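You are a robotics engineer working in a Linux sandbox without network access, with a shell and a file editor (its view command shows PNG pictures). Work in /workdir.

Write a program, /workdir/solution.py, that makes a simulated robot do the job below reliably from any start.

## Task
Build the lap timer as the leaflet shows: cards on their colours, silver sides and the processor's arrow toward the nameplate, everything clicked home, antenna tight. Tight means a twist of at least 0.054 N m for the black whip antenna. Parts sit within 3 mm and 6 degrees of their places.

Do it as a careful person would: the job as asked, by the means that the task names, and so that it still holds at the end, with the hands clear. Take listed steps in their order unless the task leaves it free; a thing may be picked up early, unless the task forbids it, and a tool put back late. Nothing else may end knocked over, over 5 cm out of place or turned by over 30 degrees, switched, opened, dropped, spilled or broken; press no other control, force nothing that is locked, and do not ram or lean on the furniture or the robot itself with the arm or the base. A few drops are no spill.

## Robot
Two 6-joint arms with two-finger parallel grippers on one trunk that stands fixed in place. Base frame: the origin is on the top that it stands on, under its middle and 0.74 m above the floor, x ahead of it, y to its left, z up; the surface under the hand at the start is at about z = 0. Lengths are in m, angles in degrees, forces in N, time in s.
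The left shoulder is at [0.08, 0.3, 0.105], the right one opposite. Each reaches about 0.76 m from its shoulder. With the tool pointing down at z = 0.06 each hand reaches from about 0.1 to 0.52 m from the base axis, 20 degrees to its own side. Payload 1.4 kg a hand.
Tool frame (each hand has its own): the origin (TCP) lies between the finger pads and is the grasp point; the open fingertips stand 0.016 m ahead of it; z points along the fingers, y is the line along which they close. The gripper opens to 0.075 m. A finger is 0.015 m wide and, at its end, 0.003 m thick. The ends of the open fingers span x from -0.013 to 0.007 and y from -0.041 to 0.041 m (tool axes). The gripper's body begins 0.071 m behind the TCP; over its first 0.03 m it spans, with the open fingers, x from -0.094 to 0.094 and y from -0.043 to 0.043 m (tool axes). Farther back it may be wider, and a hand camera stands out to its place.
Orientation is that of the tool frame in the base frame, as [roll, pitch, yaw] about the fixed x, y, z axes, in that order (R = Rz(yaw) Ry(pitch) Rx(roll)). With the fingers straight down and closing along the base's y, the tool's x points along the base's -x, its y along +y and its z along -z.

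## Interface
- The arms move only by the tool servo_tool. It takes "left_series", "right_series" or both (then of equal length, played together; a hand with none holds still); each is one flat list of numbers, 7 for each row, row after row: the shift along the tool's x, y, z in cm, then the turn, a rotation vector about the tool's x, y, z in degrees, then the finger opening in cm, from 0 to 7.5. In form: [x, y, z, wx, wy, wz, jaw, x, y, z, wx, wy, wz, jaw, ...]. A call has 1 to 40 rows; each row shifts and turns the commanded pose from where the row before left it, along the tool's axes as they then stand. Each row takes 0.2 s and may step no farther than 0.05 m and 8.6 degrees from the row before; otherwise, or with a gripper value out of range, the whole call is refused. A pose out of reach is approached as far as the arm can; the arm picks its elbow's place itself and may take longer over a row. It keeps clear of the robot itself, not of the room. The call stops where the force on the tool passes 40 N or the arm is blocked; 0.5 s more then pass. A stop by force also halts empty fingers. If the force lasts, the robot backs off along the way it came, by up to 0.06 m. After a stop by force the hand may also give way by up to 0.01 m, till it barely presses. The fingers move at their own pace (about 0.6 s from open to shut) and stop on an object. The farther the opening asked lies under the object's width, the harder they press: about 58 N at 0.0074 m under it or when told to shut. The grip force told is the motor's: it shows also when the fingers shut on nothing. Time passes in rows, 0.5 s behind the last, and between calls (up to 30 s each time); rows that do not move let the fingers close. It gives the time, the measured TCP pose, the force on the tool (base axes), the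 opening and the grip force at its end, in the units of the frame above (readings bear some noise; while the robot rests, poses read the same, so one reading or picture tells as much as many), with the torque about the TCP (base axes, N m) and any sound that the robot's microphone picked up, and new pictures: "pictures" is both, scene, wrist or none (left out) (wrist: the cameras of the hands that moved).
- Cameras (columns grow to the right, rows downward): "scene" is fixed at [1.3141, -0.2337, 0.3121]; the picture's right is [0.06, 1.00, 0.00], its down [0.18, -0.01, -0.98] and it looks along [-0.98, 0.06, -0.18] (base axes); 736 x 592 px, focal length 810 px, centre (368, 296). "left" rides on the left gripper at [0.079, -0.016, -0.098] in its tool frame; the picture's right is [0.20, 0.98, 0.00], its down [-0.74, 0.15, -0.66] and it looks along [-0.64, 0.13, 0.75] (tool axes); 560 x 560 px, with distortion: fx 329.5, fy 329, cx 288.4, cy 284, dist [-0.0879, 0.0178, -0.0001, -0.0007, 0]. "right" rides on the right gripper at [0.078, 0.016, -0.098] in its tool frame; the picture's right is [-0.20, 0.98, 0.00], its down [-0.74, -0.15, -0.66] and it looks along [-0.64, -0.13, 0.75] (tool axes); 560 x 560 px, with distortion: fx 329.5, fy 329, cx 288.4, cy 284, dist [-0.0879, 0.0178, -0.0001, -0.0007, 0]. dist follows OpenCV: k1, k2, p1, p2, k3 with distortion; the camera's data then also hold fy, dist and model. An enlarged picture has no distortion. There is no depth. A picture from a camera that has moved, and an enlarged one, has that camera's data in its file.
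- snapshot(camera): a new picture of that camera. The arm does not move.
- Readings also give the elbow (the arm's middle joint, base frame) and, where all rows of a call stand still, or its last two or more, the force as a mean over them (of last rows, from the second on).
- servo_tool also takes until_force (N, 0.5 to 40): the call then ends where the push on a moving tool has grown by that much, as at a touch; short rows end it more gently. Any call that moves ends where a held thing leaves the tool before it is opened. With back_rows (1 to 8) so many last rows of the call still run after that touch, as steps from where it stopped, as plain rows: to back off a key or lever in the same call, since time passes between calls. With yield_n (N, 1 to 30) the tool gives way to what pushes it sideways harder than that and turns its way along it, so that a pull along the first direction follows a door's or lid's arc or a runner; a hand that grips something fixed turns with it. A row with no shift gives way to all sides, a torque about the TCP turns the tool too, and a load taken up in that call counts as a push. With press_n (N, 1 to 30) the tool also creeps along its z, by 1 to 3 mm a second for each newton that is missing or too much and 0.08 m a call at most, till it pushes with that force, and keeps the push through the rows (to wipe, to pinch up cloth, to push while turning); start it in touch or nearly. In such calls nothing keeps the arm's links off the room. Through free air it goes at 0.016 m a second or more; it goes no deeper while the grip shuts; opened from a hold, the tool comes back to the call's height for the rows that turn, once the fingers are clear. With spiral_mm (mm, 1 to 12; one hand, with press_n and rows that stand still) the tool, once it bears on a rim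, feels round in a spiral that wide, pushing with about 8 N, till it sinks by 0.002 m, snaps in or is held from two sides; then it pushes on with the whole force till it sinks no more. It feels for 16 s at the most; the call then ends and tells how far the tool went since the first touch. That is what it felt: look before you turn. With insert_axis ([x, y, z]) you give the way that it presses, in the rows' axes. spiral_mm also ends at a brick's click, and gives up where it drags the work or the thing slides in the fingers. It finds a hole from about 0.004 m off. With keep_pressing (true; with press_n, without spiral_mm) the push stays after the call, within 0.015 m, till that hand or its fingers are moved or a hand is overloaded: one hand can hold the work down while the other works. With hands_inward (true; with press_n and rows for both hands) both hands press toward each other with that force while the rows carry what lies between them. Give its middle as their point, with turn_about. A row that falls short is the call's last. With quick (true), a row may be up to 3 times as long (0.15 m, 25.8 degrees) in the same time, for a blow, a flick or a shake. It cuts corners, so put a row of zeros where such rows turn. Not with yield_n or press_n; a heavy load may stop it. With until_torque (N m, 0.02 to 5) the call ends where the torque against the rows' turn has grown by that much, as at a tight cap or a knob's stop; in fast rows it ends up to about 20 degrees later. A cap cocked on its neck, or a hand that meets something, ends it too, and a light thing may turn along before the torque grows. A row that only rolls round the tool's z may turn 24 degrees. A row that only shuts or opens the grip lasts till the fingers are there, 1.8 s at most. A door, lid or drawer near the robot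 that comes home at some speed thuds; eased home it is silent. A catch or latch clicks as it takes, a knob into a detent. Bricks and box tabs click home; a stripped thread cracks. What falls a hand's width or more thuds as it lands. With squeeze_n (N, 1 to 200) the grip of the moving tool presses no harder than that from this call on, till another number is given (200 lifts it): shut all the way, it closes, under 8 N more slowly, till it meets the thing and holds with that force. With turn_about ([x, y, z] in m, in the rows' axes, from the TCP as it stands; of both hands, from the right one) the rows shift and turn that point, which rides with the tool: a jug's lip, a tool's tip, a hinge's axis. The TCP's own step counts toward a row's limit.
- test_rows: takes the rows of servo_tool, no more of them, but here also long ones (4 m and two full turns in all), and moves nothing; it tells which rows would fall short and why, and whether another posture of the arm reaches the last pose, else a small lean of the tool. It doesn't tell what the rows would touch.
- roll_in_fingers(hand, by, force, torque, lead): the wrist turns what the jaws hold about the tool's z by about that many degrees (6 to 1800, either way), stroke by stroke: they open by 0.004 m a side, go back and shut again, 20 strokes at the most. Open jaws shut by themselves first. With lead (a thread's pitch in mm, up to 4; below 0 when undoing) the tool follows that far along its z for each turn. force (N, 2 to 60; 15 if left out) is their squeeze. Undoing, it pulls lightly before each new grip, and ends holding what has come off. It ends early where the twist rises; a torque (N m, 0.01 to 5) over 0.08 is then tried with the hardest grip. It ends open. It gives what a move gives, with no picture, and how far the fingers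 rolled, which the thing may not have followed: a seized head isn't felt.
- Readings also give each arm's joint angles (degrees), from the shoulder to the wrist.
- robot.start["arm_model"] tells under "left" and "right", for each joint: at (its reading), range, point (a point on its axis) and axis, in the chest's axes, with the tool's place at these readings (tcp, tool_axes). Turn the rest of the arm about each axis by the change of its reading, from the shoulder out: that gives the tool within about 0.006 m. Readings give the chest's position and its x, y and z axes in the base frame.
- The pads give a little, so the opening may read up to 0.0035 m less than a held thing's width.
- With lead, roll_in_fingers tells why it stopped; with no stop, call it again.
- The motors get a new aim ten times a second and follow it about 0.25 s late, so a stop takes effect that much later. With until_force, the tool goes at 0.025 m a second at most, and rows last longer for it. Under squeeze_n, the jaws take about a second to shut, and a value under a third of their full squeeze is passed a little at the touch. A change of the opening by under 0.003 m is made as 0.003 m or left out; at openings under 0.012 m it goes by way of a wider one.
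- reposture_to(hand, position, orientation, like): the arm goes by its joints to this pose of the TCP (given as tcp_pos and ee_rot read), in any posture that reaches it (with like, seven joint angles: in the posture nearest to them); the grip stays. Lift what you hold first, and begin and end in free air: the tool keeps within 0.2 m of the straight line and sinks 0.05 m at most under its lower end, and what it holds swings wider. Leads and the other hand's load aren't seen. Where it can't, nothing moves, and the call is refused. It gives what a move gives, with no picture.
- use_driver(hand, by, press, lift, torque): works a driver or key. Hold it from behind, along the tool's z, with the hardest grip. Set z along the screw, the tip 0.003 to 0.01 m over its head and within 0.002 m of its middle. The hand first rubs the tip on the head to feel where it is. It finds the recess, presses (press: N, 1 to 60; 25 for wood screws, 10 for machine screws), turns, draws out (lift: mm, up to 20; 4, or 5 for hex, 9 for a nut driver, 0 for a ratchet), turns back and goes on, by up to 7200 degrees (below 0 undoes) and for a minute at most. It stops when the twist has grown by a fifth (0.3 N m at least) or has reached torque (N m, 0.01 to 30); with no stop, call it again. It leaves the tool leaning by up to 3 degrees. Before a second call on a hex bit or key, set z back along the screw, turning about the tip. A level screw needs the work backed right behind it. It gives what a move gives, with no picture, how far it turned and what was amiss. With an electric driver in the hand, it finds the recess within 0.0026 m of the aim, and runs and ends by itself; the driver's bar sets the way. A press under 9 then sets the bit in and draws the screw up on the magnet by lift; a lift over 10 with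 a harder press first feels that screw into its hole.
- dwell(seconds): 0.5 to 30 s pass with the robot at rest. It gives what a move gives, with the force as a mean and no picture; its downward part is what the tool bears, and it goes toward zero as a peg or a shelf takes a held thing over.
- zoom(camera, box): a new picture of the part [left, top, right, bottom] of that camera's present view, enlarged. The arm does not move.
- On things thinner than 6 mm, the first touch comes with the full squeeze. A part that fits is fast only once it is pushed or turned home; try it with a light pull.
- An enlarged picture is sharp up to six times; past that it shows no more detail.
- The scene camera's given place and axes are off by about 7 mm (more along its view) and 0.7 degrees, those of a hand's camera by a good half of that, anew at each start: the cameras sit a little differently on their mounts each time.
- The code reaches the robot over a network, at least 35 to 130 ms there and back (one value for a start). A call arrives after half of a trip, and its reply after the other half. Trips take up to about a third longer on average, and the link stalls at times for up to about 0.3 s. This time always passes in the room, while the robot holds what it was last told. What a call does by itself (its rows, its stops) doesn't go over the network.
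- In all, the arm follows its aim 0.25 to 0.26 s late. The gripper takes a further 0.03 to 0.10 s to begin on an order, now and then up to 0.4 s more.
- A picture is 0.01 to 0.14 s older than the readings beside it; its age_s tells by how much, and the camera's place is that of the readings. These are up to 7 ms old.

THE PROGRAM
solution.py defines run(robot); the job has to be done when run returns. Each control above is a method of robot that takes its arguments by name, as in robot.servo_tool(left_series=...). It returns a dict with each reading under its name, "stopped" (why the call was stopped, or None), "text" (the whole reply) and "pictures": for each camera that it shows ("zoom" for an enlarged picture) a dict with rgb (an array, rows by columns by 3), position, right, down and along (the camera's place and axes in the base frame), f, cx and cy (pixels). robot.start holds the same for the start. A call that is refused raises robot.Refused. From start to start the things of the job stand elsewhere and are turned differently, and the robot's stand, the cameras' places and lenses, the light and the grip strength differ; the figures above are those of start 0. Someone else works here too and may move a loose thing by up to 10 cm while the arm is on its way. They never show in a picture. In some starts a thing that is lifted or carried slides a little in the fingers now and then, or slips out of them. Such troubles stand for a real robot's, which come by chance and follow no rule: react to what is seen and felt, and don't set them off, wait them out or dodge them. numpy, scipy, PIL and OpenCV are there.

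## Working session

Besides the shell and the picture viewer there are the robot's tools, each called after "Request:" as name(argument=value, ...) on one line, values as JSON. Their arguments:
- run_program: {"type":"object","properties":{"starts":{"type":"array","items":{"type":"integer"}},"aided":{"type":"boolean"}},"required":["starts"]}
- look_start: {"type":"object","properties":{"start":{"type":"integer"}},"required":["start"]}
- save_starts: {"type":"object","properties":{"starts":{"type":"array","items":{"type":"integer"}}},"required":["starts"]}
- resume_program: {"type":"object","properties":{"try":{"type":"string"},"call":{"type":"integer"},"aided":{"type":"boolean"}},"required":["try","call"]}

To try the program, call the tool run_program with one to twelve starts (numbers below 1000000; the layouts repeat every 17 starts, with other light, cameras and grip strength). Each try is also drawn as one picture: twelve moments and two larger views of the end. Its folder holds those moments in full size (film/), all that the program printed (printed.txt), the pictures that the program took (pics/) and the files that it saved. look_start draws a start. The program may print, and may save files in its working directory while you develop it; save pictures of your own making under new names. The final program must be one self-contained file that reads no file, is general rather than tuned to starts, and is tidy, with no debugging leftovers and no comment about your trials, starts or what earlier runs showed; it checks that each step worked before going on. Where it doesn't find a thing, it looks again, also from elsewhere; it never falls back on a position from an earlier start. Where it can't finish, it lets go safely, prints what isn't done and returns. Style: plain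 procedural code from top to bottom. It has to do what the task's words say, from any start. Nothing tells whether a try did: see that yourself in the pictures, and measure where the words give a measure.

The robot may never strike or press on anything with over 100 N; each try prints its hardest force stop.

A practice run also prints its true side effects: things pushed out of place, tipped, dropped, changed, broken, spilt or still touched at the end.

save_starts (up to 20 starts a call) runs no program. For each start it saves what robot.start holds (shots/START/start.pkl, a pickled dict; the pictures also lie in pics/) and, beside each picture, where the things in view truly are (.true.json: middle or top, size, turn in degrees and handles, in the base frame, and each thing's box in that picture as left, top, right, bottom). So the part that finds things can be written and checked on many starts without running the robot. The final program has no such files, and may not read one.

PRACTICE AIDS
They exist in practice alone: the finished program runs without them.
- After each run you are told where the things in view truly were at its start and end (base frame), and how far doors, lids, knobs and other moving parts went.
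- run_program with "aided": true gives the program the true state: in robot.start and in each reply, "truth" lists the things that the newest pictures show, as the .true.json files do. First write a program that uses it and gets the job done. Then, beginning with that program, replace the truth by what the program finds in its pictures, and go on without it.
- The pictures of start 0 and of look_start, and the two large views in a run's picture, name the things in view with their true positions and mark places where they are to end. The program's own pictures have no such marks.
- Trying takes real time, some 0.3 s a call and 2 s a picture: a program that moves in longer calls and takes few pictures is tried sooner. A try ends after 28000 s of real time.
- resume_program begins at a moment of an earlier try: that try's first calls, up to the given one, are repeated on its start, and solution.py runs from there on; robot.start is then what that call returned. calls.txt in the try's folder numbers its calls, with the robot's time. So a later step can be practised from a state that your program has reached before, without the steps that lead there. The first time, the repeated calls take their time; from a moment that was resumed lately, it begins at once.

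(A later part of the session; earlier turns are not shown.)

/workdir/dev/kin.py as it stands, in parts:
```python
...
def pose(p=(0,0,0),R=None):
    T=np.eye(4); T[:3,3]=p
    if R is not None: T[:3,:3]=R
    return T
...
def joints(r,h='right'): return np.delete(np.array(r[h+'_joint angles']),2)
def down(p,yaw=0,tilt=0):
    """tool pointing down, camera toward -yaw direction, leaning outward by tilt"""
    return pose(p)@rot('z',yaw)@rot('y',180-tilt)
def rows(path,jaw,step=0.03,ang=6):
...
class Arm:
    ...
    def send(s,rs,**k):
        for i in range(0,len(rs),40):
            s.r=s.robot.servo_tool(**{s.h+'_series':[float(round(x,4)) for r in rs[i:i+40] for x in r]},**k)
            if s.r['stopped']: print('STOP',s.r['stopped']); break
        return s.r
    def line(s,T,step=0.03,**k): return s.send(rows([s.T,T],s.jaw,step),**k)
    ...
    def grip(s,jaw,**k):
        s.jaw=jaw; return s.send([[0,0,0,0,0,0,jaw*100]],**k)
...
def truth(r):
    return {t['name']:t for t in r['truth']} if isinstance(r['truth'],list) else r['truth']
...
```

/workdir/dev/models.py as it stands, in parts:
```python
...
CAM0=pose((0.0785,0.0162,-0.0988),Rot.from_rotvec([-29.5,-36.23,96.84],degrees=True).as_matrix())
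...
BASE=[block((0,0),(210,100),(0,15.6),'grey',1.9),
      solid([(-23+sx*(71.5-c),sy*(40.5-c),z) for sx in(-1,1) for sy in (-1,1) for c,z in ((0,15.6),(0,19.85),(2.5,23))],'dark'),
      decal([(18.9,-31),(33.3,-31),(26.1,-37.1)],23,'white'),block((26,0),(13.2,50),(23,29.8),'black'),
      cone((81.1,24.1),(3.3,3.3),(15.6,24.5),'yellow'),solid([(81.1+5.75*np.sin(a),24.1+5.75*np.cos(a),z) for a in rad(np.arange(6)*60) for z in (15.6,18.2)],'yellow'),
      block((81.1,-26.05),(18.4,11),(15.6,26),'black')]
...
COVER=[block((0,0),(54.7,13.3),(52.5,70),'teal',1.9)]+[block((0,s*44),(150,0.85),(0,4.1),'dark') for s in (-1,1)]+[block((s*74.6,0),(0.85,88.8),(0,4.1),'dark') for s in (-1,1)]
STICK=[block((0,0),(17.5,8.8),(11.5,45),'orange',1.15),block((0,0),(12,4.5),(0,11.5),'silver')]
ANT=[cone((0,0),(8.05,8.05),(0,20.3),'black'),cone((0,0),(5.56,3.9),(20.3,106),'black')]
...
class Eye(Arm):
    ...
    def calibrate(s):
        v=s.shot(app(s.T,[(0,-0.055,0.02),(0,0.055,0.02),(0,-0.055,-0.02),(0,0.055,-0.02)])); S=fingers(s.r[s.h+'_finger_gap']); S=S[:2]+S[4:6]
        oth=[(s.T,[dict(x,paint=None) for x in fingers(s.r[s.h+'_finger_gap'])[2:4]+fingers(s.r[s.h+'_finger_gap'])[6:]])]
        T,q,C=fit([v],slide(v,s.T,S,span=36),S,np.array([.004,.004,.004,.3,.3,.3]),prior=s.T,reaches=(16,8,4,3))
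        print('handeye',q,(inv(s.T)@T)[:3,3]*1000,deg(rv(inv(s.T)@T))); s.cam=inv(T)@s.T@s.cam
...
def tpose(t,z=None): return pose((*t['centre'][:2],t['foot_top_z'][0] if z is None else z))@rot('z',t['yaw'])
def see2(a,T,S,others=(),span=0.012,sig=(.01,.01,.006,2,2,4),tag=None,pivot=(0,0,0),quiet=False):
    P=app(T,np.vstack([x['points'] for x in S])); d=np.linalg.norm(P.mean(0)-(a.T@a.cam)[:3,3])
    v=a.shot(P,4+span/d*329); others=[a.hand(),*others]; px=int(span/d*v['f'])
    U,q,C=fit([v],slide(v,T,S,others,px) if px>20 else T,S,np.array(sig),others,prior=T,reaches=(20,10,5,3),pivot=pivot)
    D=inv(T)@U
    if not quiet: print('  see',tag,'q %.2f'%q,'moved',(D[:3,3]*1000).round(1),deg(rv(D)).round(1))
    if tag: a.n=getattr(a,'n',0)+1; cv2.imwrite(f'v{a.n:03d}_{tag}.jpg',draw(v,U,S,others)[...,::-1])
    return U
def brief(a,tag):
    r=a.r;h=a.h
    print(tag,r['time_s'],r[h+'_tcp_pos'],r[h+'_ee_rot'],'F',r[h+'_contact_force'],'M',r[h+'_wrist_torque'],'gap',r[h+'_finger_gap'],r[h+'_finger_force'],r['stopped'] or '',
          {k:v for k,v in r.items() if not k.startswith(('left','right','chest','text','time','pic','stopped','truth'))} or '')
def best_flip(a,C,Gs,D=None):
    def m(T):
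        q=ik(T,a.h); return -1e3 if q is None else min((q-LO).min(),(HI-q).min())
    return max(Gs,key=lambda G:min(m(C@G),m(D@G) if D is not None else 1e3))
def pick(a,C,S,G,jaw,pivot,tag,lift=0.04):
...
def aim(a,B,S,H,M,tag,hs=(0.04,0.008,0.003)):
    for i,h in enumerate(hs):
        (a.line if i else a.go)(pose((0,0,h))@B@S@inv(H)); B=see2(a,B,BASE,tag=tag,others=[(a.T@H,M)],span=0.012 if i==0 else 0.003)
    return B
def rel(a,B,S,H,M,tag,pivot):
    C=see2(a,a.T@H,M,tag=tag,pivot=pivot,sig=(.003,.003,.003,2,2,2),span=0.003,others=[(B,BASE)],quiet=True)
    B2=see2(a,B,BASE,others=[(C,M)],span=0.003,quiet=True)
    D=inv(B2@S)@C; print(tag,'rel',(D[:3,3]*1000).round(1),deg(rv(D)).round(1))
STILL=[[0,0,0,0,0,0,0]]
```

View /workdir/pics/a.png

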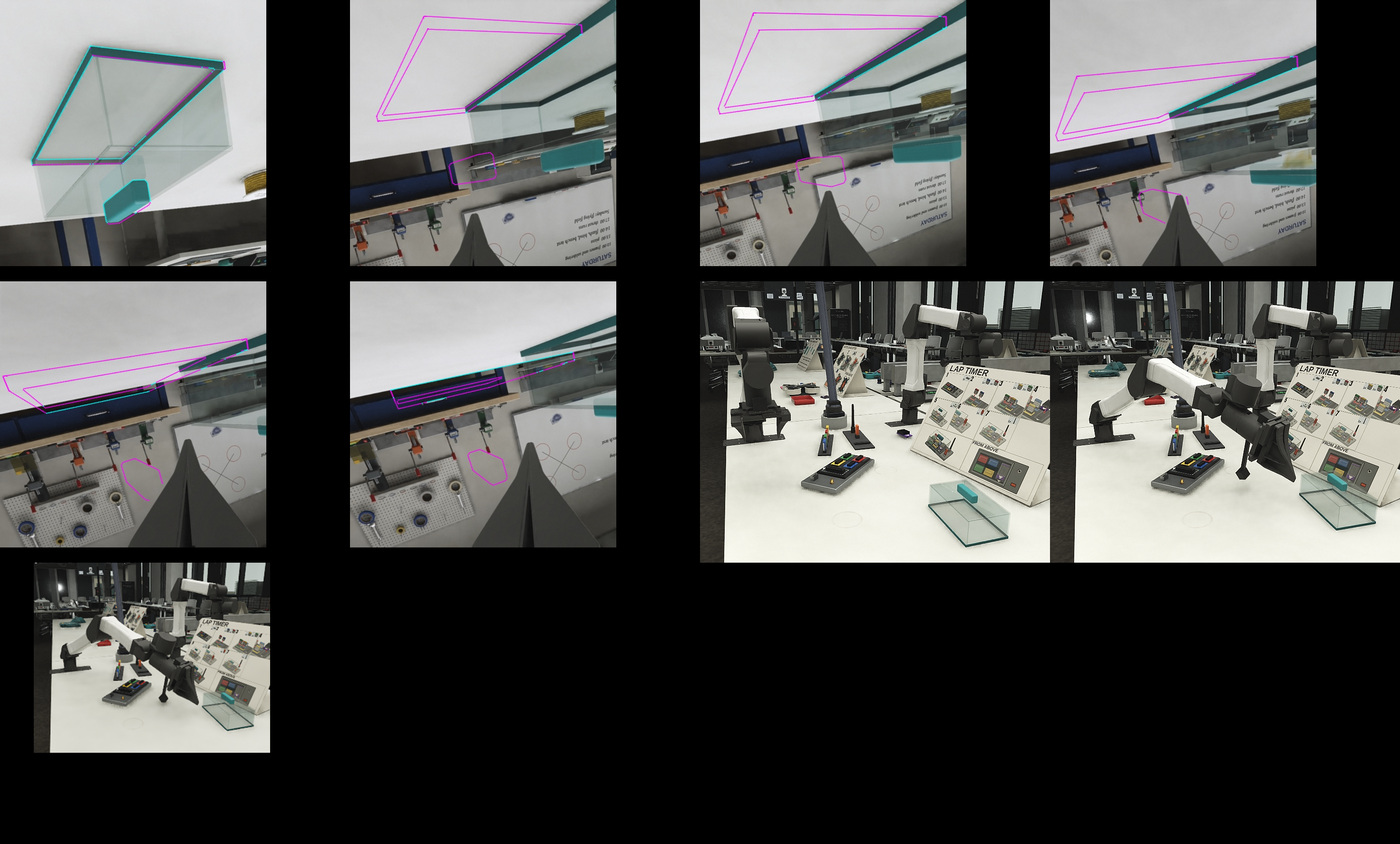

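```bash
cd /workdir; head -14 runs/010_start6/calls.txt | tr '\n' ';'; cat > solution.py <<'EOF'
import sys; sys.path.insert(0,'/workdir/dev')
from models import *
np.set_printoptions(precision=3,suppress=True,linewidth=200)
def run(robot):
    a=Eye(robot); a.cam=pose((0.00214,0.001737,-0.006476))@CAM0
    C=pose((0.727,0.115,-0.003))@rot('z',173); c=C[:3,3]; d=c[:2]-AX['right'][:2]; r=np.linalg.norm(d); d/=r; yaw=deg(np.arctan2(d[1],d[0]))
    def at(rt,z,t,roll=0): return down((*(AX['right'][:2]+d*rt),z),yaw,t)@rot('z',roll)@pose((0,0,-0.016))
    a.jaw=0
    a.go(at(0.62,0.13,55)); C=see2(a,C,COVER,tag='cover',span=0.02,pivot=(0,0,0.06)); print(C[:3,3])
    c=C[:3,3]; d=c[:2]-AX['right'][:2]; r=np.linalg.norm(d); d/=r; yaw=deg(np.arctan2(d[1],d[0])); print(r)
    for roll in (-40,40): print(roll,app(at(0.75,0.052,72,roll),(0.087,0.018,-0.108)))
    T=at(0.75,0.072,72,40); print(ik(T)); a.go(T); brief(a,'over'); print(joints(a.r)); C=see2(a,C,COVER,tag='cover',span=0.01,pivot=(0,0,0.06))
    def tip(): print('  tip',app(inv(C)@a.T,(0.005,0,0.016))*1000,'cover',C[:3,3])
    tip()
    for i in range(7):
        a.line(pose((0,0,-0.005))@a.T); brief(a,'down'); C=see2(a,C,COVER,tag='cover',span=0.004,pivot=(0,0,0.06),quiet=True); tip()
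    robot.snapshot(camera='scene')
    for i in range(4):
        a.line(pose((*(-0.02*d),0))@a.T,step=0.005); brief(a,'drag'); C=see2(a,C,COVER,tag='cover',span=0.025,pivot=(0,0,0.06)); tip()
    a.line(pose((*(-0.02*d),0.05))@a.T)
EOF
```

```text
1 0.1 s zoom;2 2.2 s servo_tool;3 3.1 s servo_tool;4 5.0 s servo_tool;5 5.8 s servo_tool;6 5.9 s zoom;7 7.5 s servo_tool;8 8.3 s servo_tool;9 8.4 s zoom;10 9.8 s servo_tool;11 10.6 s servo_tool;12 10.8 s zoom;13 11.0 s zoom;14 11.2 s snapshot;
```

Request:
resume_program(try="010_start6", call=9, aided=true)

```text
start 6: the program ran to its end; ended at 31 s after 30 calls; force stops 0; side effects: none; picture: runs/011_start6/film.png
truly, at the start (base frame, m): timer base middle [0.451, -0.111, 0.015], turned -47.0 degrees; red receiver card middle [0.183, -0.078, 0.025], turned -18.0 degrees; blue receiver card middle [0.278, -0.109, 0.025], turned -18.0 degrees; green receiver card middle [0.23, -0.093, 0.025], turned -18.0 degrees; yellow receiver card middle [0.135, -0.062, 0.025], turned -18.0 degrees; purple processor board middle [0.218, 0.195, 0.01], turned 99.0 degrees; clear cover middle [0.759, 0.055, 0.035], turned 175.0 degrees; orange log stick middle [0.188, 0.028, 0.03], turned -6.0 degrees; black whip antenna middle [0.126, 0.035, 0.059], turned 84.0 degrees; leaflet middle [0.545, 0.274, 0.133], turned 10.0 degrees; receiver stand middle [0.206, -0.086, 0.007], turned -18.0 degrees; small parts stand middle [0.193, 0.028, 0.009], turned -6.0 degrees
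truly, at the end (base frame, m): timer base middle [0.451, -0.111, 0.015], turned -47.0 degrees; red receiver card middle [0.183, -0.078, 0.025], turned -18.0 degrees; blue receiver card middle [0.278, -0.109, 0.025], turned -18.0 degrees; green receiver card middle [0.23, -0.093, 0.025], turned -18.0 degrees; yellow receiver card middle [0.135, -0.062, 0.025], turned -18.0 degrees; purple processor board middle [0.218, 0.195, 0.01], turned 99.0 degrees; clear cover middle [0.721, 0.119, 0.035], turned 173.0 degrees; orange log stick middle [0.188, 0.028, 0.03], turned -6.0 degrees; black whip antenna middle [0.126, 0.035, 0.059], turned 84.0 degrees; leaflet middle [0.545, 0.274, 0.133], turned 10.0 degrees; small parts stand middle [0.193, 0.028, 0.009], turned -6.0 degrees; receiver stand middle [0.206, -0.086, 0.007], turned -18.0 degrees; wire reel middle [0.92, 0.33, 0.013], turned 80.0 degrees
0.4  0.2]
[ 0.73   0.121 -0.   ]
0.791302202484693
-40 [ 0.597 -0.012  0.016]
40 [0.543 0.087 0.038]
[29.427 68.548 39.375  0.097 87.377 39.147]
over 14.2 [0.6819, 0.0907, 0.0769] [116.7, 46.9, 142.3] F [-5.8, -3.7, 0.2] M [-0.02, 0.0, 0.0] gap 0.0 39.5  
[29.4 68.3 40.  -0.4 87.3 39.1]
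  see cover q 0.56 moved [-4.8 -2.5  0. ] [-0.1 -0.2 -0.2]
  tip [40.416 28.211 67.861] cover [ 0.735  0.123 -0.   ]
down 15.3 [0.6815, 0.0927, 0.074] [116.5, 46.9, 142.3] F [10.0, 6.1, 0.6] M [-0.1, 0.11, 0.02] gap 0.0 40.4  
  tip [38.32  27.64  63.549] cover [0.732 0.126 0.001]
down 16.4 [0.6822, 0.0914, 0.0665] [117.1, 46.7, 142.7] F [-6.9, -4.3, -0.9] M [-0.03, 0.04, 0.04] gap 0.0 39.8  
  tip [38.156 27.858 56.916] cover [0.733 0.124 0.   ]
down 17.6 [0.6826, 0.0909, 0.0633] [116.5, 46.9, 142.2] F [-11.7, -6.0, 0.3] M [0.0, -0.07, -0.02] gap 0.0 40.1  
  tip [37.681 27.715 54.189] cover [ 0.733  0.124 -0.   ]
down 18.7 [0.6832, 0.0917, 0.0634] [115.6, 47.1, 141.5] F [-0.4, -0.2, 1.4] M [-0.06, 0.04, -0.01] gap 0.0 39.6  
  tip [37.046 27.313 54.205] cover [0.733 0.124 0.   ]
down 19.8 [0.6837, 0.0918, 0.0626] [115.1, 47.3, 141.3] F [-11.7, -6.3, 0.5] M [0.04, -0.1, -0.02] gap 0.0 39.9  
  tip [36.449 26.926 54.214] cover [ 0.732  0.124 -0.001]
down 20.8 [0.6849, 0.0925, 0.0625] [114.2, 47.5, 140.6] F [-4.7, -1.6, 1.1] M [0.01, -0.06, -0.08] gap 0.0 40.3  
  tip [35.401 26.293 54.197] cover [ 0.733  0.124 -0.001]
down 21.9 [0.6863, 0.0927, 0.0632] [113.1, 47.7, 139.7] F [8.1, 4.6, 1.5] M [-0.07, 0.09, -0.03] gap 0.0 40.1  
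  tip [34.49  25.614 54.228] cover [0.733 0.124 0.   ]
drag 23.7 [0.6717, 0.0838, 0.0633] [111.7, 48.1, 138.7] F [13.2, 7.5, -0.4] M [-0.04, 0.01, -0.01] gap 0.0 40.5  
  see cover q 0.61 moved [5.3 4.  0.1] [ 0.1  0.1 -0.1]
  tip [42.444 32.254 54.199] cover [0.727 0.121 0.001]
drag 25.5 [0.6547, 0.0747, 0.0622] [112.0, 47.9, 138.8] F [4.0, 3.5, 0.8] M [0.02, -0.09, -0.01] gap 0.0 39.6  
  see cover q 0.67 moved [ 5.8  4.  -1.6] [ 0.  -0.2 -0.3]
  tip [52.303 39.612 54.169] cover [ 0.721  0.117 -0.001]
drag 27.4 [0.6321, 0.0602, 0.0385] [117.6, 46.4, 142.9] F [3.7, 2.6, -0.5] M [-0.03, 0.01, -0.01] gap 0.0 40.5  
  see cover q 0.59 moved [-3.6 -1.4 -0.3] [-0.   0.4 -0.4]
  tip [75.922 58.831 29.735] cover [ 0.725  0.118 -0.001]
drag 29.3 [0.6134, 0.0492, 0.0383] [117.9, 46.3, 143.1] F [2.4, 2.1, -0.9] M [-0.01, 0.05, 0.0] gap 0.0 40.4  
  see cover q 0.58 moved [ 0.4 -0.  -0.8] [ 0.  0. -0.]
  tip [92.6   72.33  29.935] cover [ 0.724  0.118 -0.002]
```

```bash
cd /workdir; cat > solution.py <<'EOF'
import sys; sys.path.insert(0,'/workdir/dev')
from models import *
np.set_printoptions(precision=3,suppress=True,linewidth=200)
def run(robot):
    a=Eye(robot); a.r=robot.servo_tool(right_series=[0,0,0,0,0,0,7.5],pictures='scene'); tr=truth(a.r)
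    a.calibrate()
    C=tpose(tr['clear cover'])@rot('z',180)
    def at(p,t,roll,side,gap): return C@down(p,0,t)@rot('z',roll)@pose((-0.005,-side*gap/2,-0.016))
    a.jaw=0; a.go(at((-0.05,0,0.12),45,0,0,0))
    for gap,roll,side,y,depth in ((0,0,0,0.025,0.01),(0,0,0,0.025,0.025),(0,40,0,0.025,0.025),(0.075,20,1,0.02,0.01),(0.075,20,1,0.02,0.02)):
        a.jaw=gap
        if side: side=max((-1,1),key=lambda s:-app(at((0,0,0),58,roll,s,gap),(0,-s*gap/2,0))[2]); y*=np.sign(app(inv(C)@at((0,0,0),58,roll,side,gap),(0,0,0))[1])
        P=lambda x,z: at((x,y,z),58,roll,side,gap)
        a.go(P(-0.02,0.085)); C=see2(a,C,COVER,span=0.015,pivot=(0,0,0.06),quiet=True); a.go(P(-0.02,0.066)); C=see2(a,C,COVER,span=0.005,pivot=(0,0,0.06),quiet=True)
        a.line(P(-0.02,0.054-depth),step=0.005); brief(a,'down'); C=see2(a,C,COVER,span=0.005,pivot=(0,0,0.06),quiet=True); C0=C; T0=a.T
        def tip(): print('  tip',app(inv(C)@a.T,(0.005,side*gap/2,0.016))*1000,'cover moved',(inv(C0)@C)[:3,3]*1000,deg(rv(inv(C0)@C)))
        tip()
        for i in range(2):
            a.line(pose(-0.012*C[:3,0])@a.T,step=0.004); C=see2(a,C,COVER,tag='cover',span=0.015,pivot=(0,0,0.06),quiet=True); tip()
        a.line(pose((0,0,0.03+depth))@a.T)
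EOF
```

```text
(no output)
```

Request:
resume_program(try="007_start0", call=20, aided=true)

```text
start 0: the program ran to its end; ended at 77 s after 69 calls; force stops 0; side effects: none; picture: runs/012_start0/film.png
truly, at the start (base frame, m): timer base middle [0.485, -0.108, 0.015], turned 91.0 degrees; red receiver card middle [0.234, -0.11, 0.025], turned -2.0 degrees; blue receiver card middle [0.334, -0.113, 0.025], turned -2.0 degrees; green receiver card middle [0.284, -0.111, 0.025], turned -2.0 degrees; yellow receiver card middle [0.184, -0.108, 0.025], turned -2.0 degrees; purple processor board middle [0.33, -0.183, 0.01], turned -152.0 degrees; clear cover middle [0.678, -0.165, 0.035], turned 176.0 degrees; orange log stick middle [0.269, -0.028, 0.03], turned 6.0 degrees; black whip antenna middle [0.207, -0.035, 0.059], turned 96.0 degrees; leaflet middle [0.461, 0.162, 0.133], turned 6.0 degrees; receiver stand middle [0.259, -0.11, 0.007], turned -2.0 degrees; small parts stand middle [0.274, -0.027, 0.009], turned 6.0 degrees
truly, at the end (base frame, m): timer base middle [0.397, -0.28, 0.015], turned 41.0 degrees; red receiver card middle [0.234, -0.11, 0.025], turned -2.0 degrees; blue receiver card middle [0.334, -0.113, 0.025], turned -2.0 degrees; green receiver card middle [0.284, -0.111, 0.025], turned -2.0 degrees; yellow receiver card middle [0.184, -0.108, 0.025], turned -2.0 degrees; purple processor board middle [0.33, -0.183, 0.01], turned -152.0 degrees; clear cover middle [0.673, -0.165, 0.035], turned 177.0 degrees; orange log stick middle [0.269, -0.028, 0.03], turned 6.0 degrees; black whip antenna middle [0.207, -0.035, 0.059], turned 96.0 degrees; leaflet middle [0.461, 0.162, 0.133], turned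 6.0 degrees; small parts stand middle [0.274, -0.027, 0.009], turned 6.0 degrees; receiver stand middle [0.259, -0.11, 0.007], turned -2.0 degrees
handeye 0.49032258064516127 [-3.042  2.751  1.114] [ 0.091 -0.029 -0.055]
down 30.1 [0.6485, -0.1343, 0.0748] [173.1, 60.3, 170.5] F [-4.9, -1.9, 1.1] M [0.05, 0.1, 0.03] gap 0.0 40.7  
  tip [-17.356  27.319  53.167] cover moved [0. 0. 0.] [0. 0. 0.]
  tip [-25.009  25.234  53.809] cover moved [1.256 0.723 0.321] [ 0.042 -0.198 -0.033]
  tip [-36.219  25.285  53.77 ] cover moved [0.573 1.489 0.563] [ 0.114 -0.141  0.01 ]
down 40.2 [0.6572, -0.1338, 0.0736] [171.5, 62.9, 168.9] F [1.1, 0.2, 3.2] M [-0.02, 0.0, 0.05] gap 0.0 41.1  
  tip [-8.511 28.851 53.259] cover moved [0. 0. 0.] [0. 0. 0.]
  tip [-14.401  29.038  53.125] cover moved [-1.433  1.251  0.702] [ 0.102 -0.108  0.202]
  tip [-27.559  28.552  53.602] cover moved [0.211 1.453 0.484] [ 0.113 -0.552  0.159]
down 51.8 [0.6567, -0.1375, 0.0745] [125.0, 39.8, 112.7] F [-0.1, 0.2, 3.2] M [0.02, -0.04, 0.06] gap 0.0 40.7  
  tip [-9.15  27.764 53.786] cover moved [0. 0. 0.] [0. 0. 0.]
  tip [-13.595  26.783  53.919] cover moved [-1.374  0.823  0.977] [0.025 0.005 0.232]
  tip [-19.956  25.984  53.899] cover moved [-7.346  1.093  0.792] [0.107 0.082 1.014]
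down 62.1 [0.6333, -0.2199, 0.0641] [145.0, 53.7, 137.5] F [0.3, 0.2, 1.2] M [0.0, 0.07, 0.07] gap 0.0749 0.2  
  tip [-15.684 -19.711  52.966] cover moved [0. 0. 0.] [0. 0. 0.]
  tip [-22.824 -21.131  52.93 ] cover moved [-0.648  1.585  0.311] [-0.055 -0.008  0.333]
  tip [-35.193 -21.712  52.766] cover moved [-0.981  1.926  1.006] [-0.085  0.025  0.107]
down 72.0 [0.6397, -0.2194, 0.0624] [141.9, 54.9, 135.2] F [0.7, 0.4, 3.1] M [0.0, 0.1, 0.02] gap 0.0749 0.5  
  tip [ -9.564 -17.959  52.901] cover moved [0. 0. 0.] [0. 0. 0.]
  tip [-17.275 -19.333  52.905] cover moved [-0.918  1.667  0.766] [-0.018 -0.006  0.16 ]
  tip [-28.907 -19.959  52.891] cover moved [-0.998  2.573  1.293] [-0.118  0.001  0.162]
```

```bash
cd /workdir; cat > solution.py <<'EOF'
import sys; sys.path.insert(0,'/workdir/dev')
from models import *
np.set_printoptions(precision=1,suppress=True,linewidth=200)
def run(robot):
    a=Eye(robot); a.r=robot.servo_tool(right_series=[0,0,0,0,0,0,7.5],pictures='scene'); tr=truth(a.r)
    a.calibrate()
    C=tpose(tr['clear cover'])@rot('z',180)
    def at(p,t,roll): return C@down(p,0,t)@rot('z',roll)@pose((0,0,-0.016))
    a.jaw=0; a.go(at((-0.05,0,0.12),45,0))
    for roll,y,depth,press in ((40,0.025,0.06,0),(90,0.025,0.06,0),(0,0.025,0.06,0),(60,0.025,0.0,8)):
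        P=lambda x,z: at((x,y,z),58,roll)
        a.go(P(-0.02,0.085)); C=see2(a,C,COVER,span=0.015,pivot=(0,0,0.06),quiet=True); a.go(P(-0.02,0.066)); C=see2(a,C,COVER,span=0.005,pivot=(0,0,0.06),quiet=True)
        cmd=P(-0.02,0.056-depth); a.line(cmd,step=0.005); brief(a,'down')
        k=dict(press_n=press,insert_axis=[float(x) for x in -a.T[2,:3]]) if press else {}
        if press: a.send(STILL*10,**k); brief(a,'pressed')
        C=see2(a,C,COVER,span=0.005,pivot=(0,0,0.06),quiet=True); C0=C; T0=a.T
        def tip(): print('  tip',app(inv(C)@a.T,(0.0,0,0.016))*1000,'cover moved',(inv(C0)@C)[:3,3]*1000,deg(rv(inv(C0)@C)),a.r['right_contact_force'])
        tip()
        for i in range(2):
            nxt=pose(-0.014*C[:3,0])@cmd; a.send(rows([cmd,nxt],0,0.004),**k); cmd=nxt; C=see2(a,C,COVER,tag='cover',span=0.015,pivot=(0,0,0.06),quiet=True); tip()
        a.send(rows([cmd,pose((0,0,0.04+depth))@cmd],0,0.01))
EOF
```

```text
(no output)
```

Request:
resume_program(try="007_start0", call=20, aided=true)

```text
start 0: the program ran to its end; ended at 86 s after 57 calls; force stops 0; side effects: lt cover is still touched; picture: runs/013_start0/film.png
truly, at the start (base frame, m): timer base middle [0.485, -0.108, 0.015], turned 91.0 degrees; red receiver card middle [0.234, -0.11, 0.025], turned -2.0 degrees; blue receiver card middle [0.334, -0.113, 0.025], turned -2.0 degrees; green receiver card middle [0.284, -0.111, 0.025], turned -2.0 degrees; yellow receiver card middle [0.184, -0.108, 0.025], turned -2.0 degrees; purple processor board middle [0.33, -0.183, 0.01], turned -152.0 degrees; clear cover middle [0.678, -0.165, 0.035], turned 176.0 degrees; orange log stick middle [0.269, -0.028, 0.03], turned 6.0 degrees; black whip antenna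 middle [0.207, -0.035, 0.059], turned 96.0 degrees; leaflet middle [0.461, 0.162, 0.133], turned 6.0 degrees; receiver stand middle [0.259, -0.11, 0.007], turned -2.0 degrees; small parts stand middle [0.274, -0.027, 0.009], turned 6.0 degrees
truly, at the end (base frame, m): timer base middle [0.397, -0.28, 0.015], turned 41.0 degrees; purple processor board middle [0.33, -0.183, 0.01], turned -152.0 degrees; clear cover middle [0.629, -0.169, 0.035], turned -176.0 degrees; black whip antenna middle [0.207, -0.035, 0.059], turned 96.0 degrees; leaflet middle [0.461, 0.162, 0.133], turned 6.0 degrees; receiver stand middle [0.259, -0.11, 0.007], turned -2.0 degrees; small parts stand middle [0.274, -0.027, 0.009], turned 6.0 degrees
handeye 0.49032258064516127 [-3.   2.8  1.1] [ 0.1 -0.  -0.1]
down 32.4 [0.6659, -0.1285, 0.0727] [118.6, 39.6, 108.3] F [0.5, -1.1, 4.4] M [-0.04, 0.03, -0.01] gap 0.0 41.5  
  tip [-5.7 31.7 56.5] cover moved [0. 0. 0.] [0. 0. 0.] [0.5, -1.1, 4.4]
  tip [-7.7 31.3 56.7] cover moved [-5.   1.   0.3] [-0.1  0.3  0.4] [3.4, 0.4, 3.2]
  tip [-18.2  31.2  57.2] cover moved [-7.7  0.3  0.2] [-0.2  0.8  0.9] [5.8, 1.1, 3.5]
down 48.0 [0.6377, -0.1357, 0.0702] [112.2, -4.5, 91.1] F [1.8, 0.1, 3.9] M [-0.05, 0.0, 0.06] gap 0.0 41.0  
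  tip [-12.5  27.7  53.6] cover moved [0. 0. 0.] [0. 0. 0.] [1.8, 0.1, 3.9]
  tip [-15.7  26.6  53.6] cover moved [-5.7  0.9  0.8] [0.  0.  0.5] [4.1, 1.1, 3.0]
  tip [-17.2  26.1  53.6] cover moved [-17.2   1.1   0.9] [0.1 0.  1.2] [2.8, -0.2, 2.3]
down 65.0 [0.6355, -0.1309, 0.0713] [164.0, 69.5, 167.9] F [-1.0, 0.6, 6.9] M [-0.06, 0.0, 0.02] gap 0.0 41.7  
  tip [11.7 35.9 57.9] cover moved [0. 0. 0.] [0. 0. 0.] [-1.0, 0.6, 6.9]
  tip [ 5.5 33.  57.1] cover moved [-4.8  2.3  1. ] [0.6 0.3 0.1] [2.6, 0.1, 5.1]
  tip [-7.4 33.1 57.2] cover moved [-5.1  2.8  1.4] [ 0.5  0.3 -0.3] [1.4, 1.3, 5.9]
down 78.1 [0.6059, -0.1421, 0.0765] [122.9, 23.2, 108.0] F [-0.1, 0.6, 1.7] M [-0.01, 0.03, 0.03] gap 0.0 41.4  
pressed 80.7 [0.6158, -0.1389, 0.0732] [117.9, 23.3, 106.0] F [-0.7, -0.4, 3.7] M [-0.07, 0.05, 0.03] gap 0.0 41.3  
  tip [-12.4  26.1  55.8] cover moved [0. 0. 0.] [0. 0. 0.] [-0.7, -0.4, 3.7]
  tip [-13.4  26.4  55.1] cover moved [-2.2  0.9  0.7] [ 0.2 -0.1  0.5] [3.6, 0.0, 3.6]
  tip [-17.1  25.6  54.9] cover moved [-6.1  1.2  0.8] [0.2 0.1 0.9] [4.7, 0.6, 4.1]
```

```bash
cd /workdir; cat > solution.py <<'EOF'
import sys; sys.path.insert(0,'/workdir/dev')
from models import *
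np.set_printoptions(precision=1,suppress=True,linewidth=200)
K=np.array([80,80,80,8,8,8.])
def lean(T,F):
    q=ik(T); J=np.array([(app(fk(q+0.01*e),(0,0,0.016))-app(fk(q),(0,0,0.016)))/rad(0.01) for e in np.eye(6)])
    return fk(q+deg(J@F/K))
def run(robot):
    a=Eye(robot); tr=truth(robot.start)
    a.calibrate()
    C=tpose(tr['clear cover']); ax=AX['right']*(1,1,0)
    a.jaw=0; first=True
    for N in (3,5,8):
        d=C[:3,3]*(1,1,0)-ax; r=np.linalg.norm(d); d/=r; yaw=deg(np.arctan2(d[1],d[0]))
        def at(p,t,roll=90): return down(p,yaw-3*np.sign(roll),t)@rot('z',roll)@pose((0,0,-0.016))
        if first: a.go(at(ax+0.45*d+(0,0,0.17),40)); first=False
        for rr,z in ((0.14,0.13),(0.07,0.10)):
            a.go(at(ax+(r-rr)*d+(0,0,z),66)); C=see2(a,C,COVER,span=0.02,pivot=(0,0,0.06),tag='cover')
        u=C[:3,:3].T@-d; p=np.array([np.clip(u[0]*0.03,-0.04,0.04),np.sign(u[1])*0.018,0.056]); p=app(C,p); print('r',r,np.linalg.norm(p[:2]-ax[:2]))
        t=max(60,min(t for t in range(50,80) if ok(ik(at(p+(0,0,0.02),t)),0) and ik(at(p+(0,0,0.02),t))[2]>24)); print('tilt',t)
        a.go(at(p+(0,0,0.02),t)); C=see2(a,C,COVER,span=0.006,pivot=(0,0,0.06),tag='cover'); C0=C
        path=[a.T,at(p,t)]+[lean(at(p,t),np.array([0,0,-N])*k) for k in (0.33,0.66,1)]
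        a.send(rows(path,0,0.008,2)); brief(a,'down'); print('dq',ik(path[-1])-joints(a.r),'want',ik(path[-1])-ik(at(p,t)))
        C=see2(a,C,COVER,span=0.006,pivot=(0,0,0.06),quiet=True)
        def tip(): print('  tip',app(inv(C)@a.T,(0.0,0,0.016))*1000,'cover moved',(C-C0)[:3,3]*1000,deg(rv(inv(C0)@C)),a.r['right_contact_force'])
        tip(); F=np.array([0,0,-N])-0.4*N*d
        path=[path[-1]]+[lean(at(p-d*s,t),F) for s in (0,0.01,0.02,0.03)]
        a.send(rows(path,0,0.004,2)); brief(a,'drag'); C=see2(a,pose(-0.015*d)@C,COVER,span=0.02,pivot=(0,0,0.06),tag='cover'); tip()
        a.send(rows([path[-1],at(p-0.03*d,t),at(p-0.03*d+(0,0,0.03),t)],0,0.012,3)); C=see2(a,C,COVER,span=0.02,pivot=(0,0,0.06),tag='cover'); tip()
EOF
```

```text
(no output)
```

Request:
run_program(starts=[9], aided=true)

```text
start 9: the program ran to its end; ended at 63 s after 48 calls; force stops 0; side effects: none; picture: runs/014_start9/film.png
truly, at the start (base frame, m): timer base middle [0.506, -0.045, 0.015], turned 180.0 degrees; red receiver card middle [0.211, -0.153, 0.025], turned 18.0 degrees; blue receiver card middle [0.306, -0.122, 0.025], turned 18.0 degrees; green receiver card middle [0.258, -0.137, 0.025], turned 18.0 degrees; yellow receiver card middle [0.163, -0.169, 0.025], turned 18.0 degrees; purple processor board middle [0.365, 0.079, 0.01], turned 0.0 degrees; clear cover middle [0.768, 0.018, 0.035], turned -99.0 degrees; orange log stick middle [0.181, 0.017, 0.03], turned -6.0 degrees; black whip antenna middle [0.118, 0.023, 0.059], turned 84.0 degrees; receiver stand middle [0.235, -0.145, 0.007], turned 18.0 degrees; leaflet middle [0.549, 0.289, 0.133], turned 6.0 degrees; small parts stand middle [0.186, 0.016, 0.009], turned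 -6.0 degrees
truly, at the end (base frame, m): timer base middle [0.506, -0.045, 0.015], turned 180.0 degrees; red receiver card middle [0.211, -0.153, 0.025], turned 18.0 degrees; blue receiver card middle [0.306, -0.122, 0.025], turned 18.0 degrees; green receiver card middle [0.258, -0.137, 0.025], turned 18.0 degrees; yellow receiver card middle [0.163, -0.169, 0.025], turned 18.0 degrees; purple processor board middle [0.365, 0.079, 0.01], turned 0.0 degrees; clear cover middle [0.736, 0.005, 0.035], turned -100.0 degrees; orange log stick middle [0.181, 0.017, 0.03], turned -6.0 degrees; black whip antenna middle [0.118, 0.023, 0.059], turned 84.0 degrees; leaflet middle [0.549, 0.289, 0.133], turned 6.0 degrees; small parts stand middle [0.186, 0.016, 0.009], turned -6.0 degrees
93 moved [-0.8  0.5  3.3] [0.6 0.4 0. ]
  tip [ 17.4 -26.7  72.2] cover moved [-20.9  -8.9   1.6] [ 0.   0.1 -1.6] [5.8, 1.5, -1.3]
  see cover q 0.87 moved [-1.5 -3.5 -4.1] [-0.3 -0.1  0.3]
  see cover q 0.86 moved [-1.6  0.4  1. ] [0.1 0.1 0.1]
r 0.7540590373809325 0.7296460412932038
tilt 60
  see cover q 0.93 moved [0.3 1.3 2.1] [ 0.3 -0.  -0.2]
STOP stopped in row 15 (right hand): the arm was blocked (hand on something outside); the commanded pose is now the measured one
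down 35.8 [0.7176, -0.0091, 0.0677] [119.1, -0.1, 110.6] F [0.9, 1.2, 0.0] M [0.07, -0.12, -0.02] gap 0.0 38.9 stopped in row 15 (right hand): the arm was blocked (hand on something outside); the commanded pose is now the measured one {'stops so far': 1}
dq [-0.   2.2  2.7  8.1  0.5 -1.6] want [-0.   2.5  1.7  7.9  0.8 -1.4]
  tip [ 14.8 -16.7  58.9] cover moved [ 0.6 -0.8  0.3] [-0. -0. -0.] [0.9, 1.2, 0.0]
drag 38.9 [0.6864, -0.0212, 0.0614] [120.4, -0.1, 110.9] F [3.5, 2.8, 0.4] M [0.01, -0.01, -0.05] gap 0.0 38.5  {'stops so far': 1}
  see cover q 0.93 moved [-3.7  6.  -1.3] [-0.2 -0.   0.1]
  tip [ 27.7 -39.   53.3] cover moved [-6.5 -4.3 -1.1] [-0.2 -0.1  0.1] [3.5, 2.8, 0.4]
  see cover q 0.94 moved [-1.  -0.7  1. ] [0.4 0.1 0.2]
  tip [ 22.3 -31.9 144.9] cover moved [-6.9 -3.2 -0. ] [0.2 0.1 0.3] [3.7, 1.3, -1.4]
  see cover q 0.89 moved [ 1.6 -0.8 -3.2] [-0.3 -0.1 -0.1]
  see cover q 0.88 moved [-2.6  0.1  1.4] [0.1 0.1 0.1]
r 0.7465172753697299 0.7227265800423162
tilt 60
  see cover q 0.94 moved [2.5 2.4 2.7] [ 0.1  0.  -0.3]
STOP stopped in row 20 (right hand): the arm was blocked (hand on something outside); the commanded pose is now the measured one
down 55.4 [0.7105, -0.0103, 0.068] [118.8, -0.5, 111.2] F [1.5, 0.5, 0.0] M [0.1, -0.09, -0.02] gap 0.0 38.9 stopped in row 20 (right hand): the arm was blocked (hand on something outside); the commanded pose is now the measured one {'stops so far': 2}
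dq [-0.   3.7  3.3 13.5  1.5 -2.7] want [-0.   4.   2.7 12.7  1.3 -2.2]
  tip [ 12.5 -18.1  59.6] cover moved [-0.1  0.8 -0.7] [-0.  -0.1  0.1] [1.5, 0.5, 0.0]
drag 58.9 [0.6781, -0.023, 0.0615] [120.1, -0.1, 111.6] F [9.9, 4.1, 1.4] M [-0.06, 0.07, -0.01] gap 0.0 38.1  {'stops so far': 2}
  see cover q 0.82 moved [-5.   7.9 -0.6] [ 0.  -0.1  0.1]
  tip [ 27.6 -43.1  53.1] cover moved [-5.1 -1.8 -1.5] [ 0.  -0.1  0.2] [9.9, 4.1, 1.4]
  see cover q 0.81 moved [-1.7 -1.8  0.3] [-0.1  0.3  0.6]
  tip [ 24.  -35.  186.5] cover moved [-6.6  0.1 -1.1] [-0.1  0.1  0.8] [3.2, 1.6, -1.0]
```

```bash
cd /workdir/runs/014*; cat printed.txt | cut -c1-220
```

```text
handeye 0.46496815286624205 [-3.2 -0.   0.2] [ 0. -0. -0.]
  see cover q 0.87 moved [-0.4 -1.6 -2.6] [-1.5  0.9  0.1]
  see cover q 0.91 moved [-0.2  1.1  1.7] [-0.   0.1  0. ]
r 0.7761365859177107 0.7528446016879471
tilt 62
  see cover q 0.92 moved [3.1 2.8 0.9] [ 0.  -0.  -0.3]
down 17.1 [0.7355, -0.0007, 0.0603] [118.4, 0.1, 111.3] F [4.5, 2.2, 3.4] M [0.02, -0.01, -0.03] gap 0.0 38.8  
dq [-0.   0.7  2.7  3.7  0.6 -0.7] want [ 0.   1.6  1.   4.8  0.5 -0.8]
  tip [ 13.  -21.   53.2] cover moved [-0.1 -0.3 -0.8] [-0.3 -0.2 -0.1] [4.5, 2.2, 3.4]
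drag 20.1 [0.7083, -0.0117, 0.0597] [118.7, 0.1, 111.3] F [4.1, 2.3, 3.2] M [0.04, -0.15, -0.03] gap 0.0 38.2  
  see cover q 0.93 moved [ 4.3 -7.2 -1.1] [-0.2 -0.1 -1.5]
  tip [ 16.4 -26.1  53.2] cover moved [-21.6  -9.5  -1.8] [-0.6 -0.3 -1.6] [4.1, 2.3, 3.2]
  see cover q 0.93 moved [-0.8  0.5  3.3] [0.6 0.4 0. ]
  tip [ 17.4 -26.7  72.2] cover moved [-20.9  -8.9   1.6] [ 0.   0.1 -1.6] [5.8, 1.5, -1.3]
  see cover q 0.87 moved [-1.5 -3.5 -4.1] [-0.3 -0.1  0.3]
  see cover q 0.86 moved [-1.6  0.4  1. ] [0.1 0.1 0.1]
r 0.7540590373809325 0.7296460412932038
tilt 60
  see cover q 0.93 moved [0.3 1.3 2.1] [ 0.3 -0.  -0.2]
STOP stopped in row 15 (right hand): the arm was blocked (hand on something outside); the commanded pose is now the measured one
down 35.8 [0.7176, -0.0091, 0.0677] [119.1, -0.1, 110.6] F [0.9, 1.2, 0.0] M [0.07, -0.12, -0.02] gap 0.0 38.9 stopped in row 15 (right hand): the arm was blocked (hand on something outside); the commanded pose is now th
dq [-0.   2.2  2.7  8.1  0.5 -1.6] want [-0.   2.5  1.7  7.9  0.8 -1.4]
  tip [ 14.8 -16.7  58.9] cover moved [ 0.6 -0.8  0.3] [-0. -0. -0.] [0.9, 1.2, 0.0]
drag 38.9 [0.6864, -0.0212, 0.0614] [120.4, -0.1, 110.9] F [3.5, 2.8, 0.4] M [0.01, -0.01, -0.05] gap 0.0 38.5  {'stops so far': 1}
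  see cover q 0.93 moved [-3.7  6.  -1.3] [-0.2 -0.   0.1]
  tip [ 27.7 -39.   53.3] cover moved [-6.5 -4.3 -1.1] [-0.2 -0.1  0.1] [3.5, 2.8, 0.4]
  see cover q 0.94 moved [-1.  -0.7  1. ] [0.4 0.1 0.2]
  tip [ 22.3 -31.9 144.9] cover moved [-6.9 -3.2 -0. ] [0.2 0.1 0.3] [3.7, 1.3, -1.4]
  see cover q 0.89 moved [ 1.6 -0.8 -3.2] [-0.3 -0.1 -0.1]
  see cover q 0.88 moved [-2.6  0.1  1.4] [0.1 0.1 0.1]
r 0.7465172753697299 0.7227265800423162
tilt 60
  see cover q 0.94 moved [2.5 2.4 2.7] [ 0.1  0.  -0.3]
STOP stopped in row 20 (right hand): the arm was blocked (hand on something outside); the commanded pose is now the measured one
down 55.4 [0.7105, -0.0103, 0.068] [118.8, -0.5, 111.2] F [1.5, 0.5, 0.0] M [0.1, -0.09, -0.02] gap 0.0 38.9 stopped in row 20 (right hand): the arm was blocked (hand on something outside); the commanded pose is now the 
dq [-0.   3.7  3.3 13.5  1.5 -2.7] want [-0.   4.   2.7 12.7  1.3 -2.2]
  tip [ 12.5 -18.1  59.6] cover moved [-0.1  0.8 -0.7] [-0.  -0.1  0.1] [1.5, 0.5, 0.0]
drag 58.9 [0.6781, -0.023, 0.0615] [120.1, -0.1, 111.6] F [9.9, 4.1, 1.4] M [-0.06, 0.07, -0.01] gap 0.0 38.1  {'stops so far': 2}
  see cover q 0.82 moved [-5.   7.9 -0.6] [ 0.  -0.1  0.1]
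  tip [ 27.6 -43.1  53.1] cover moved [-5.1 -1.8 -1.5] [ 0.  -0.1  0.2] [9.9, 4.1, 1.4]
  see cover q 0.81 moved [-1.7 -1.8  0.3] [-0.1  0.3  0.6]
  tip [ 24.  -35.  186.5] cover moved [-6.6  0.1 -1.1] [-0.1  0.1  0.8] [3.2, 1.6, -1.0]
```

```bash
cd /workdir; cat > solution.py <<'EOF'
import sys; sys.path.insert(0,'/workdir/dev')
from models import *
np.set_printoptions(precision=3,suppress=True,linewidth=200)
def run(robot):
    tr=truth(robot.start); a=Eye(robot)
    a.calibrate()
    B=tpose(tr['timer base'])
    G=down((0.026,0,0.040),-90,10)
    a.jaw=0.035
    a.go(pose((0,0,0.05))@B@G); B=see2(a,B,BASE,quiet=True)
    a.go(pose((0,0,0.02))@B@G); B=see2(a,B,BASE,quiet=True)
    a.line(B@G); a.line(B@G)
    a.grip(0); brief(a,'gripped'); B=see2(a,B,BASE,tag='base',span=0.003)
    H=inv(a.T)@B; z=B[2,3]; cmd=a.T; B0=B; y0=deg(np.arctan2(B[1,0],B[0,0]))
    for x,y,yaw in ((0.475,-0.20,85),(0.46,-0.28,70),(0.42,-0.30,30),(0.35,-0.31,0)):
        goal=pose((x,y,z))@rot('z',yaw-y0)@pose(R=B0[:3,:3]); nxt=goal@inv(H)
        a.send(rows([cmd,nxt],0,0.008,3)); cmd=nxt; brief(a,'drag'); print('  lag',(a.T-cmd)[:3,3]*1000,deg(rv(inv(cmd)@a.T)))
        B=see2(a,a.T@H,BASE,tag='held',span=0.008); print('  B',B[:3,3],deg(rv(B)))
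    a.send(rows([cmd,a.T],0,0.008,3)); brief(a,'relaxed')
    a.grip(0.035); brief(a,'open'); a.line(pose((0,0,0.05))@a.T)
    B=see2(a,B,BASE,tag='base');print('  B',B[:3,3],deg(rv(B)))
    M=STICK; S=pose((0.0811,-0.02605,0.026)); z=0.049; jaw=0.03
    C=tpose(tr['orange log stick']); pv=(0,0,z-0.01)
    G=best_flip(a,C,[down((0,0,z),y) for y in (0,180)],B@S)
    H=pick(a,C,M,G,jaw,pv,'part',lift=0.03)
    B=aim(a,B,S,H,M,'base',hs=(0.015,0.006,0.003)); rel(a,B,S,H,M,'before',pv)
    for n in (3,10,17,24):
        a.send(STILL*10,press_n=n); brief(a,'press'); rel(a,B,S,H,M,'press',pv)
        if 'heard' in a.r: break
    a.send(STILL*8,press_n=1); brief(a,'relax')
    a.grip(jaw); brief(a,'open'); 
    a.send([[0,0,-2,0,0,0,a.jaw*100]]*2)
    C=tpose(tr['black whip antenna']); S=pose((0.0811,0.0241,0.0245)); pv=(0,0,0.07); M=ANT
    C=pose(C[:3,3])@rot('z',-20); S=S@rot('z',-60)
    G=down((0,0,0.066),0)
    a.jaw=0.04
    a.go(C@G@pose((0.03,0,-0.055)))
    H=pick(a,C,M,G,0.04,pv,'ant',lift=0.02)
    B=aim(a,B,S,H,M,'base',hs=(0.015,0.006,0.003)); rel(a,B,S,H,M,'before',pv)
    a.send(STILL*10,press_n=3); brief(a,'press'); rel(a,B,S,H,M,'press',pv)
EOF
```

```text
(no output)
```

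Request:
run_program(starts=[0], aided=true)

```text
start 0: the program ran to its end; ended at 82 s after 82 calls; force stops 0; side effects: lt antenna is still touched; picture: runs/015_start0/film.png
truly, at the start (base frame, m): timer base middle [0.485, -0.108, 0.015], turned 91.0 degrees; red receiver card middle [0.234, -0.11, 0.025], turned -2.0 degrees; blue receiver card middle [0.334, -0.113, 0.025], turned -2.0 degrees; green receiver card middle [0.284, -0.111, 0.025], turned -2.0 degrees; yellow receiver card middle [0.184, -0.108, 0.025], turned -2.0 degrees; purple processor board middle [0.33, -0.183, 0.01], turned -152.0 degrees; clear cover middle [0.678, -0.165, 0.035], turned 176.0 degrees; orange log stick middle [0.269, -0.028, 0.03], turned 6.0 degrees; black whip antenna middle [0.207, -0.035, 0.059], turned 96.0 degrees; leaflet middle [0.461, 0.162, 0.133], turned 6.0 degrees; receiver stand middle [0.259, -0.11, 0.007], turned -2.0 degrees; small parts stand middle [0.274, -0.027, 0.009], turned 6.0 degrees
truly, at the end (base frame, m): timer base middle [0.38, -0.307, 0.015], turned 2.0 degrees; red receiver card middle [0.234, -0.11, 0.025], turned -2.0 degrees; blue receiver card middle [0.334, -0.113, 0.025], turned -2.0 degrees; green receiver card middle [0.284, -0.111, 0.025], turned -2.0 degrees; yellow receiver card middle [0.184, -0.108, 0.025], turned -2.0 degrees; purple processor board middle [0.33, -0.183, 0.01], turned -152.0 degrees; clear cover middle [0.678, -0.165, 0.035], turned 176.0 degrees; orange log stick middle [0.462, -0.33, 0.04], turned 2.0 degrees; black whip antenna middle [0.46, -0.28, 0.075], turned 55.0 degrees; leaflet middle [0.461, 0.162, 0.133], turned 6.0 degrees; receiver stand middle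 [0.259, -0.11, 0.007], turned -2.0 degrees; small parts stand middle [0.274, -0.027, 0.009], turned 6.0 degrees
2] F [-1.6, 0.9, -0.4] M [-0.03, -0.02, -0.04] gap 0.0346 0.0  
  see base q 0.79 moved [ 3.1  2.  -0.4] [ 0.5  0.9 -0.9]
  B [ 0.385 -0.305  0.002] [ 1.55  -1.977  0.705]
  see part q 0.60 moved [-4.  12.   2.4] [ 1.4  0.1 -4.5]
  see part q 0.94 moved [ 0.4 -0.  -0. ] [1.6 0.4 3. ]
  see part q 0.77 moved [ 0.3 -1.9 -0.1] [-0.  -0.3 -0. ]
grip 36.7 [0.2644, -0.0212, 0.0563] [177.0, -0.5, -175.4] F [0.4, -0.7, 0.0] M [-0.04, -0.02, -0.05] gap 0.008 58.4  
up 38.7 [0.2656, -0.0211, 0.1001] [177.0, -0.5, -175.4] F [-0.5, -1.5, -2.3] M [0.04, -0.01, 0.01] gap 0.008 58.1  
  see held q 0.77 moved [-0.3 -0.3  1. ] [-0.3 -0.5  0.2]
H [-0.609 -0.125 -2.72 ] [-0.32  -0.764  0.019]
  see base q 0.83 moved [-0.1  3.  -3.7] [ 0.  -0.   0.1]
  see base q 0.87 moved [-0.2 -0.7 -0.4] [-0.3 -0.  -0.1]
  see base q 0.89 moved [-0.3 -0.5  0.4] [-0.2 -0.1 -0. ]
before rel [-0.   0.2  0.7] [-0.4 -0.7  0.1]
press 47.9 [0.4626, -0.3294, 0.0703] [178.6, 1.2, -179.3] F [5.5, -0.8, 4.9] M [0.02, 0.05, -0.02] gap 0.008 58.3  
press rel [ 0.1  0.2 -2.6] [-0.5 -1.2  0.3]
press 51.0 [0.4621, -0.3291, 0.0674] [178.7, 1.8, -179.2] F [5.6, -0.6, 9.8] M [0.07, 0.11, 0.02] gap 0.008 58.1  
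press rel [-0.4  0.3 -3.9] [-0.7 -1.5  0.2]
press 54.1 [0.4614, -0.3292, 0.0625] [178.8, 2.7, -179.2] F [5.1, -0.6, 15.0] M [0.06, 0.27, 0.04] gap 0.008 57.8  {'heard': 'snap'}
press rel [-0.4  0.3 -8. ] [-0.7 -2.5  0.2]
relax 56.8 [0.4612, -0.3291, 0.0637] [178.7, 2.4, -179.2] F [-1.1, -0.2, 7.1] M [0.04, 0.07, 0.02] gap 0.008 58.4  
open 58.2 [0.461, -0.3294, 0.0647] [178.7, 2.4, -179.2] F [0.2, -0.3, 1.1] M [0.02, 0.03, 0.02] gap 0.03 0.1  
  see ant q 0.74 moved [-7.8  9.8  3. ] [ 1.9 -0.1 -0. ]
  see ant q 0.76 moved [-3.7  0.3  2.8] [ 0.2 -0.2  0.1]
  see ant q 0.80 moved [ 1.4 -1.3 -0.7] [-0.1 -0.1 -0.1]
grip 69.9 [0.1973, -0.0256, 0.0769] [177.8, 0.2, 160.2] F [0.4, -1.3, 0.9] M [0.02, 0.0, 0.01] gap 0.0088 57.6  
up 72.2 [0.1968, -0.0247, 0.1097] [178.1, 0.2, 160.2] F [-1.9, -4.2, -3.6] M [0.04, -0.06, 0.03] gap 0.0088 57.4  
  see held q 0.59 moved [ 0.8 -1.2 -1. ] [-0.7 -0.3  0.3]
H [-2.789  0.568  0.834] [-0.857 -0.452  0.071]
  see base q 0.80 moved [-0.4  0.8  0. ] [0.1 0.1 0. ]
  see base q 0.81 moved [ 0.2 -1.4 -0.1] [-0.  -0.1 -0. ]
  see base q 0.82 moved [0.2 0.4 0.5] [-0.  -0.1  0.1]
before rel [-0.8  0.5  2.4] [0.1 0.6 0.2]
press 82.0 [0.4596, -0.2781, 0.0922] [176.7, -0.2, 120.9] F [4.6, 0.1, 5.0] M [-0.12, 0.28, 0.01] gap 0.0087 58.0  
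press rel [-0.1  0.2 -1. ] [-0.1 -1.   0.1]
```

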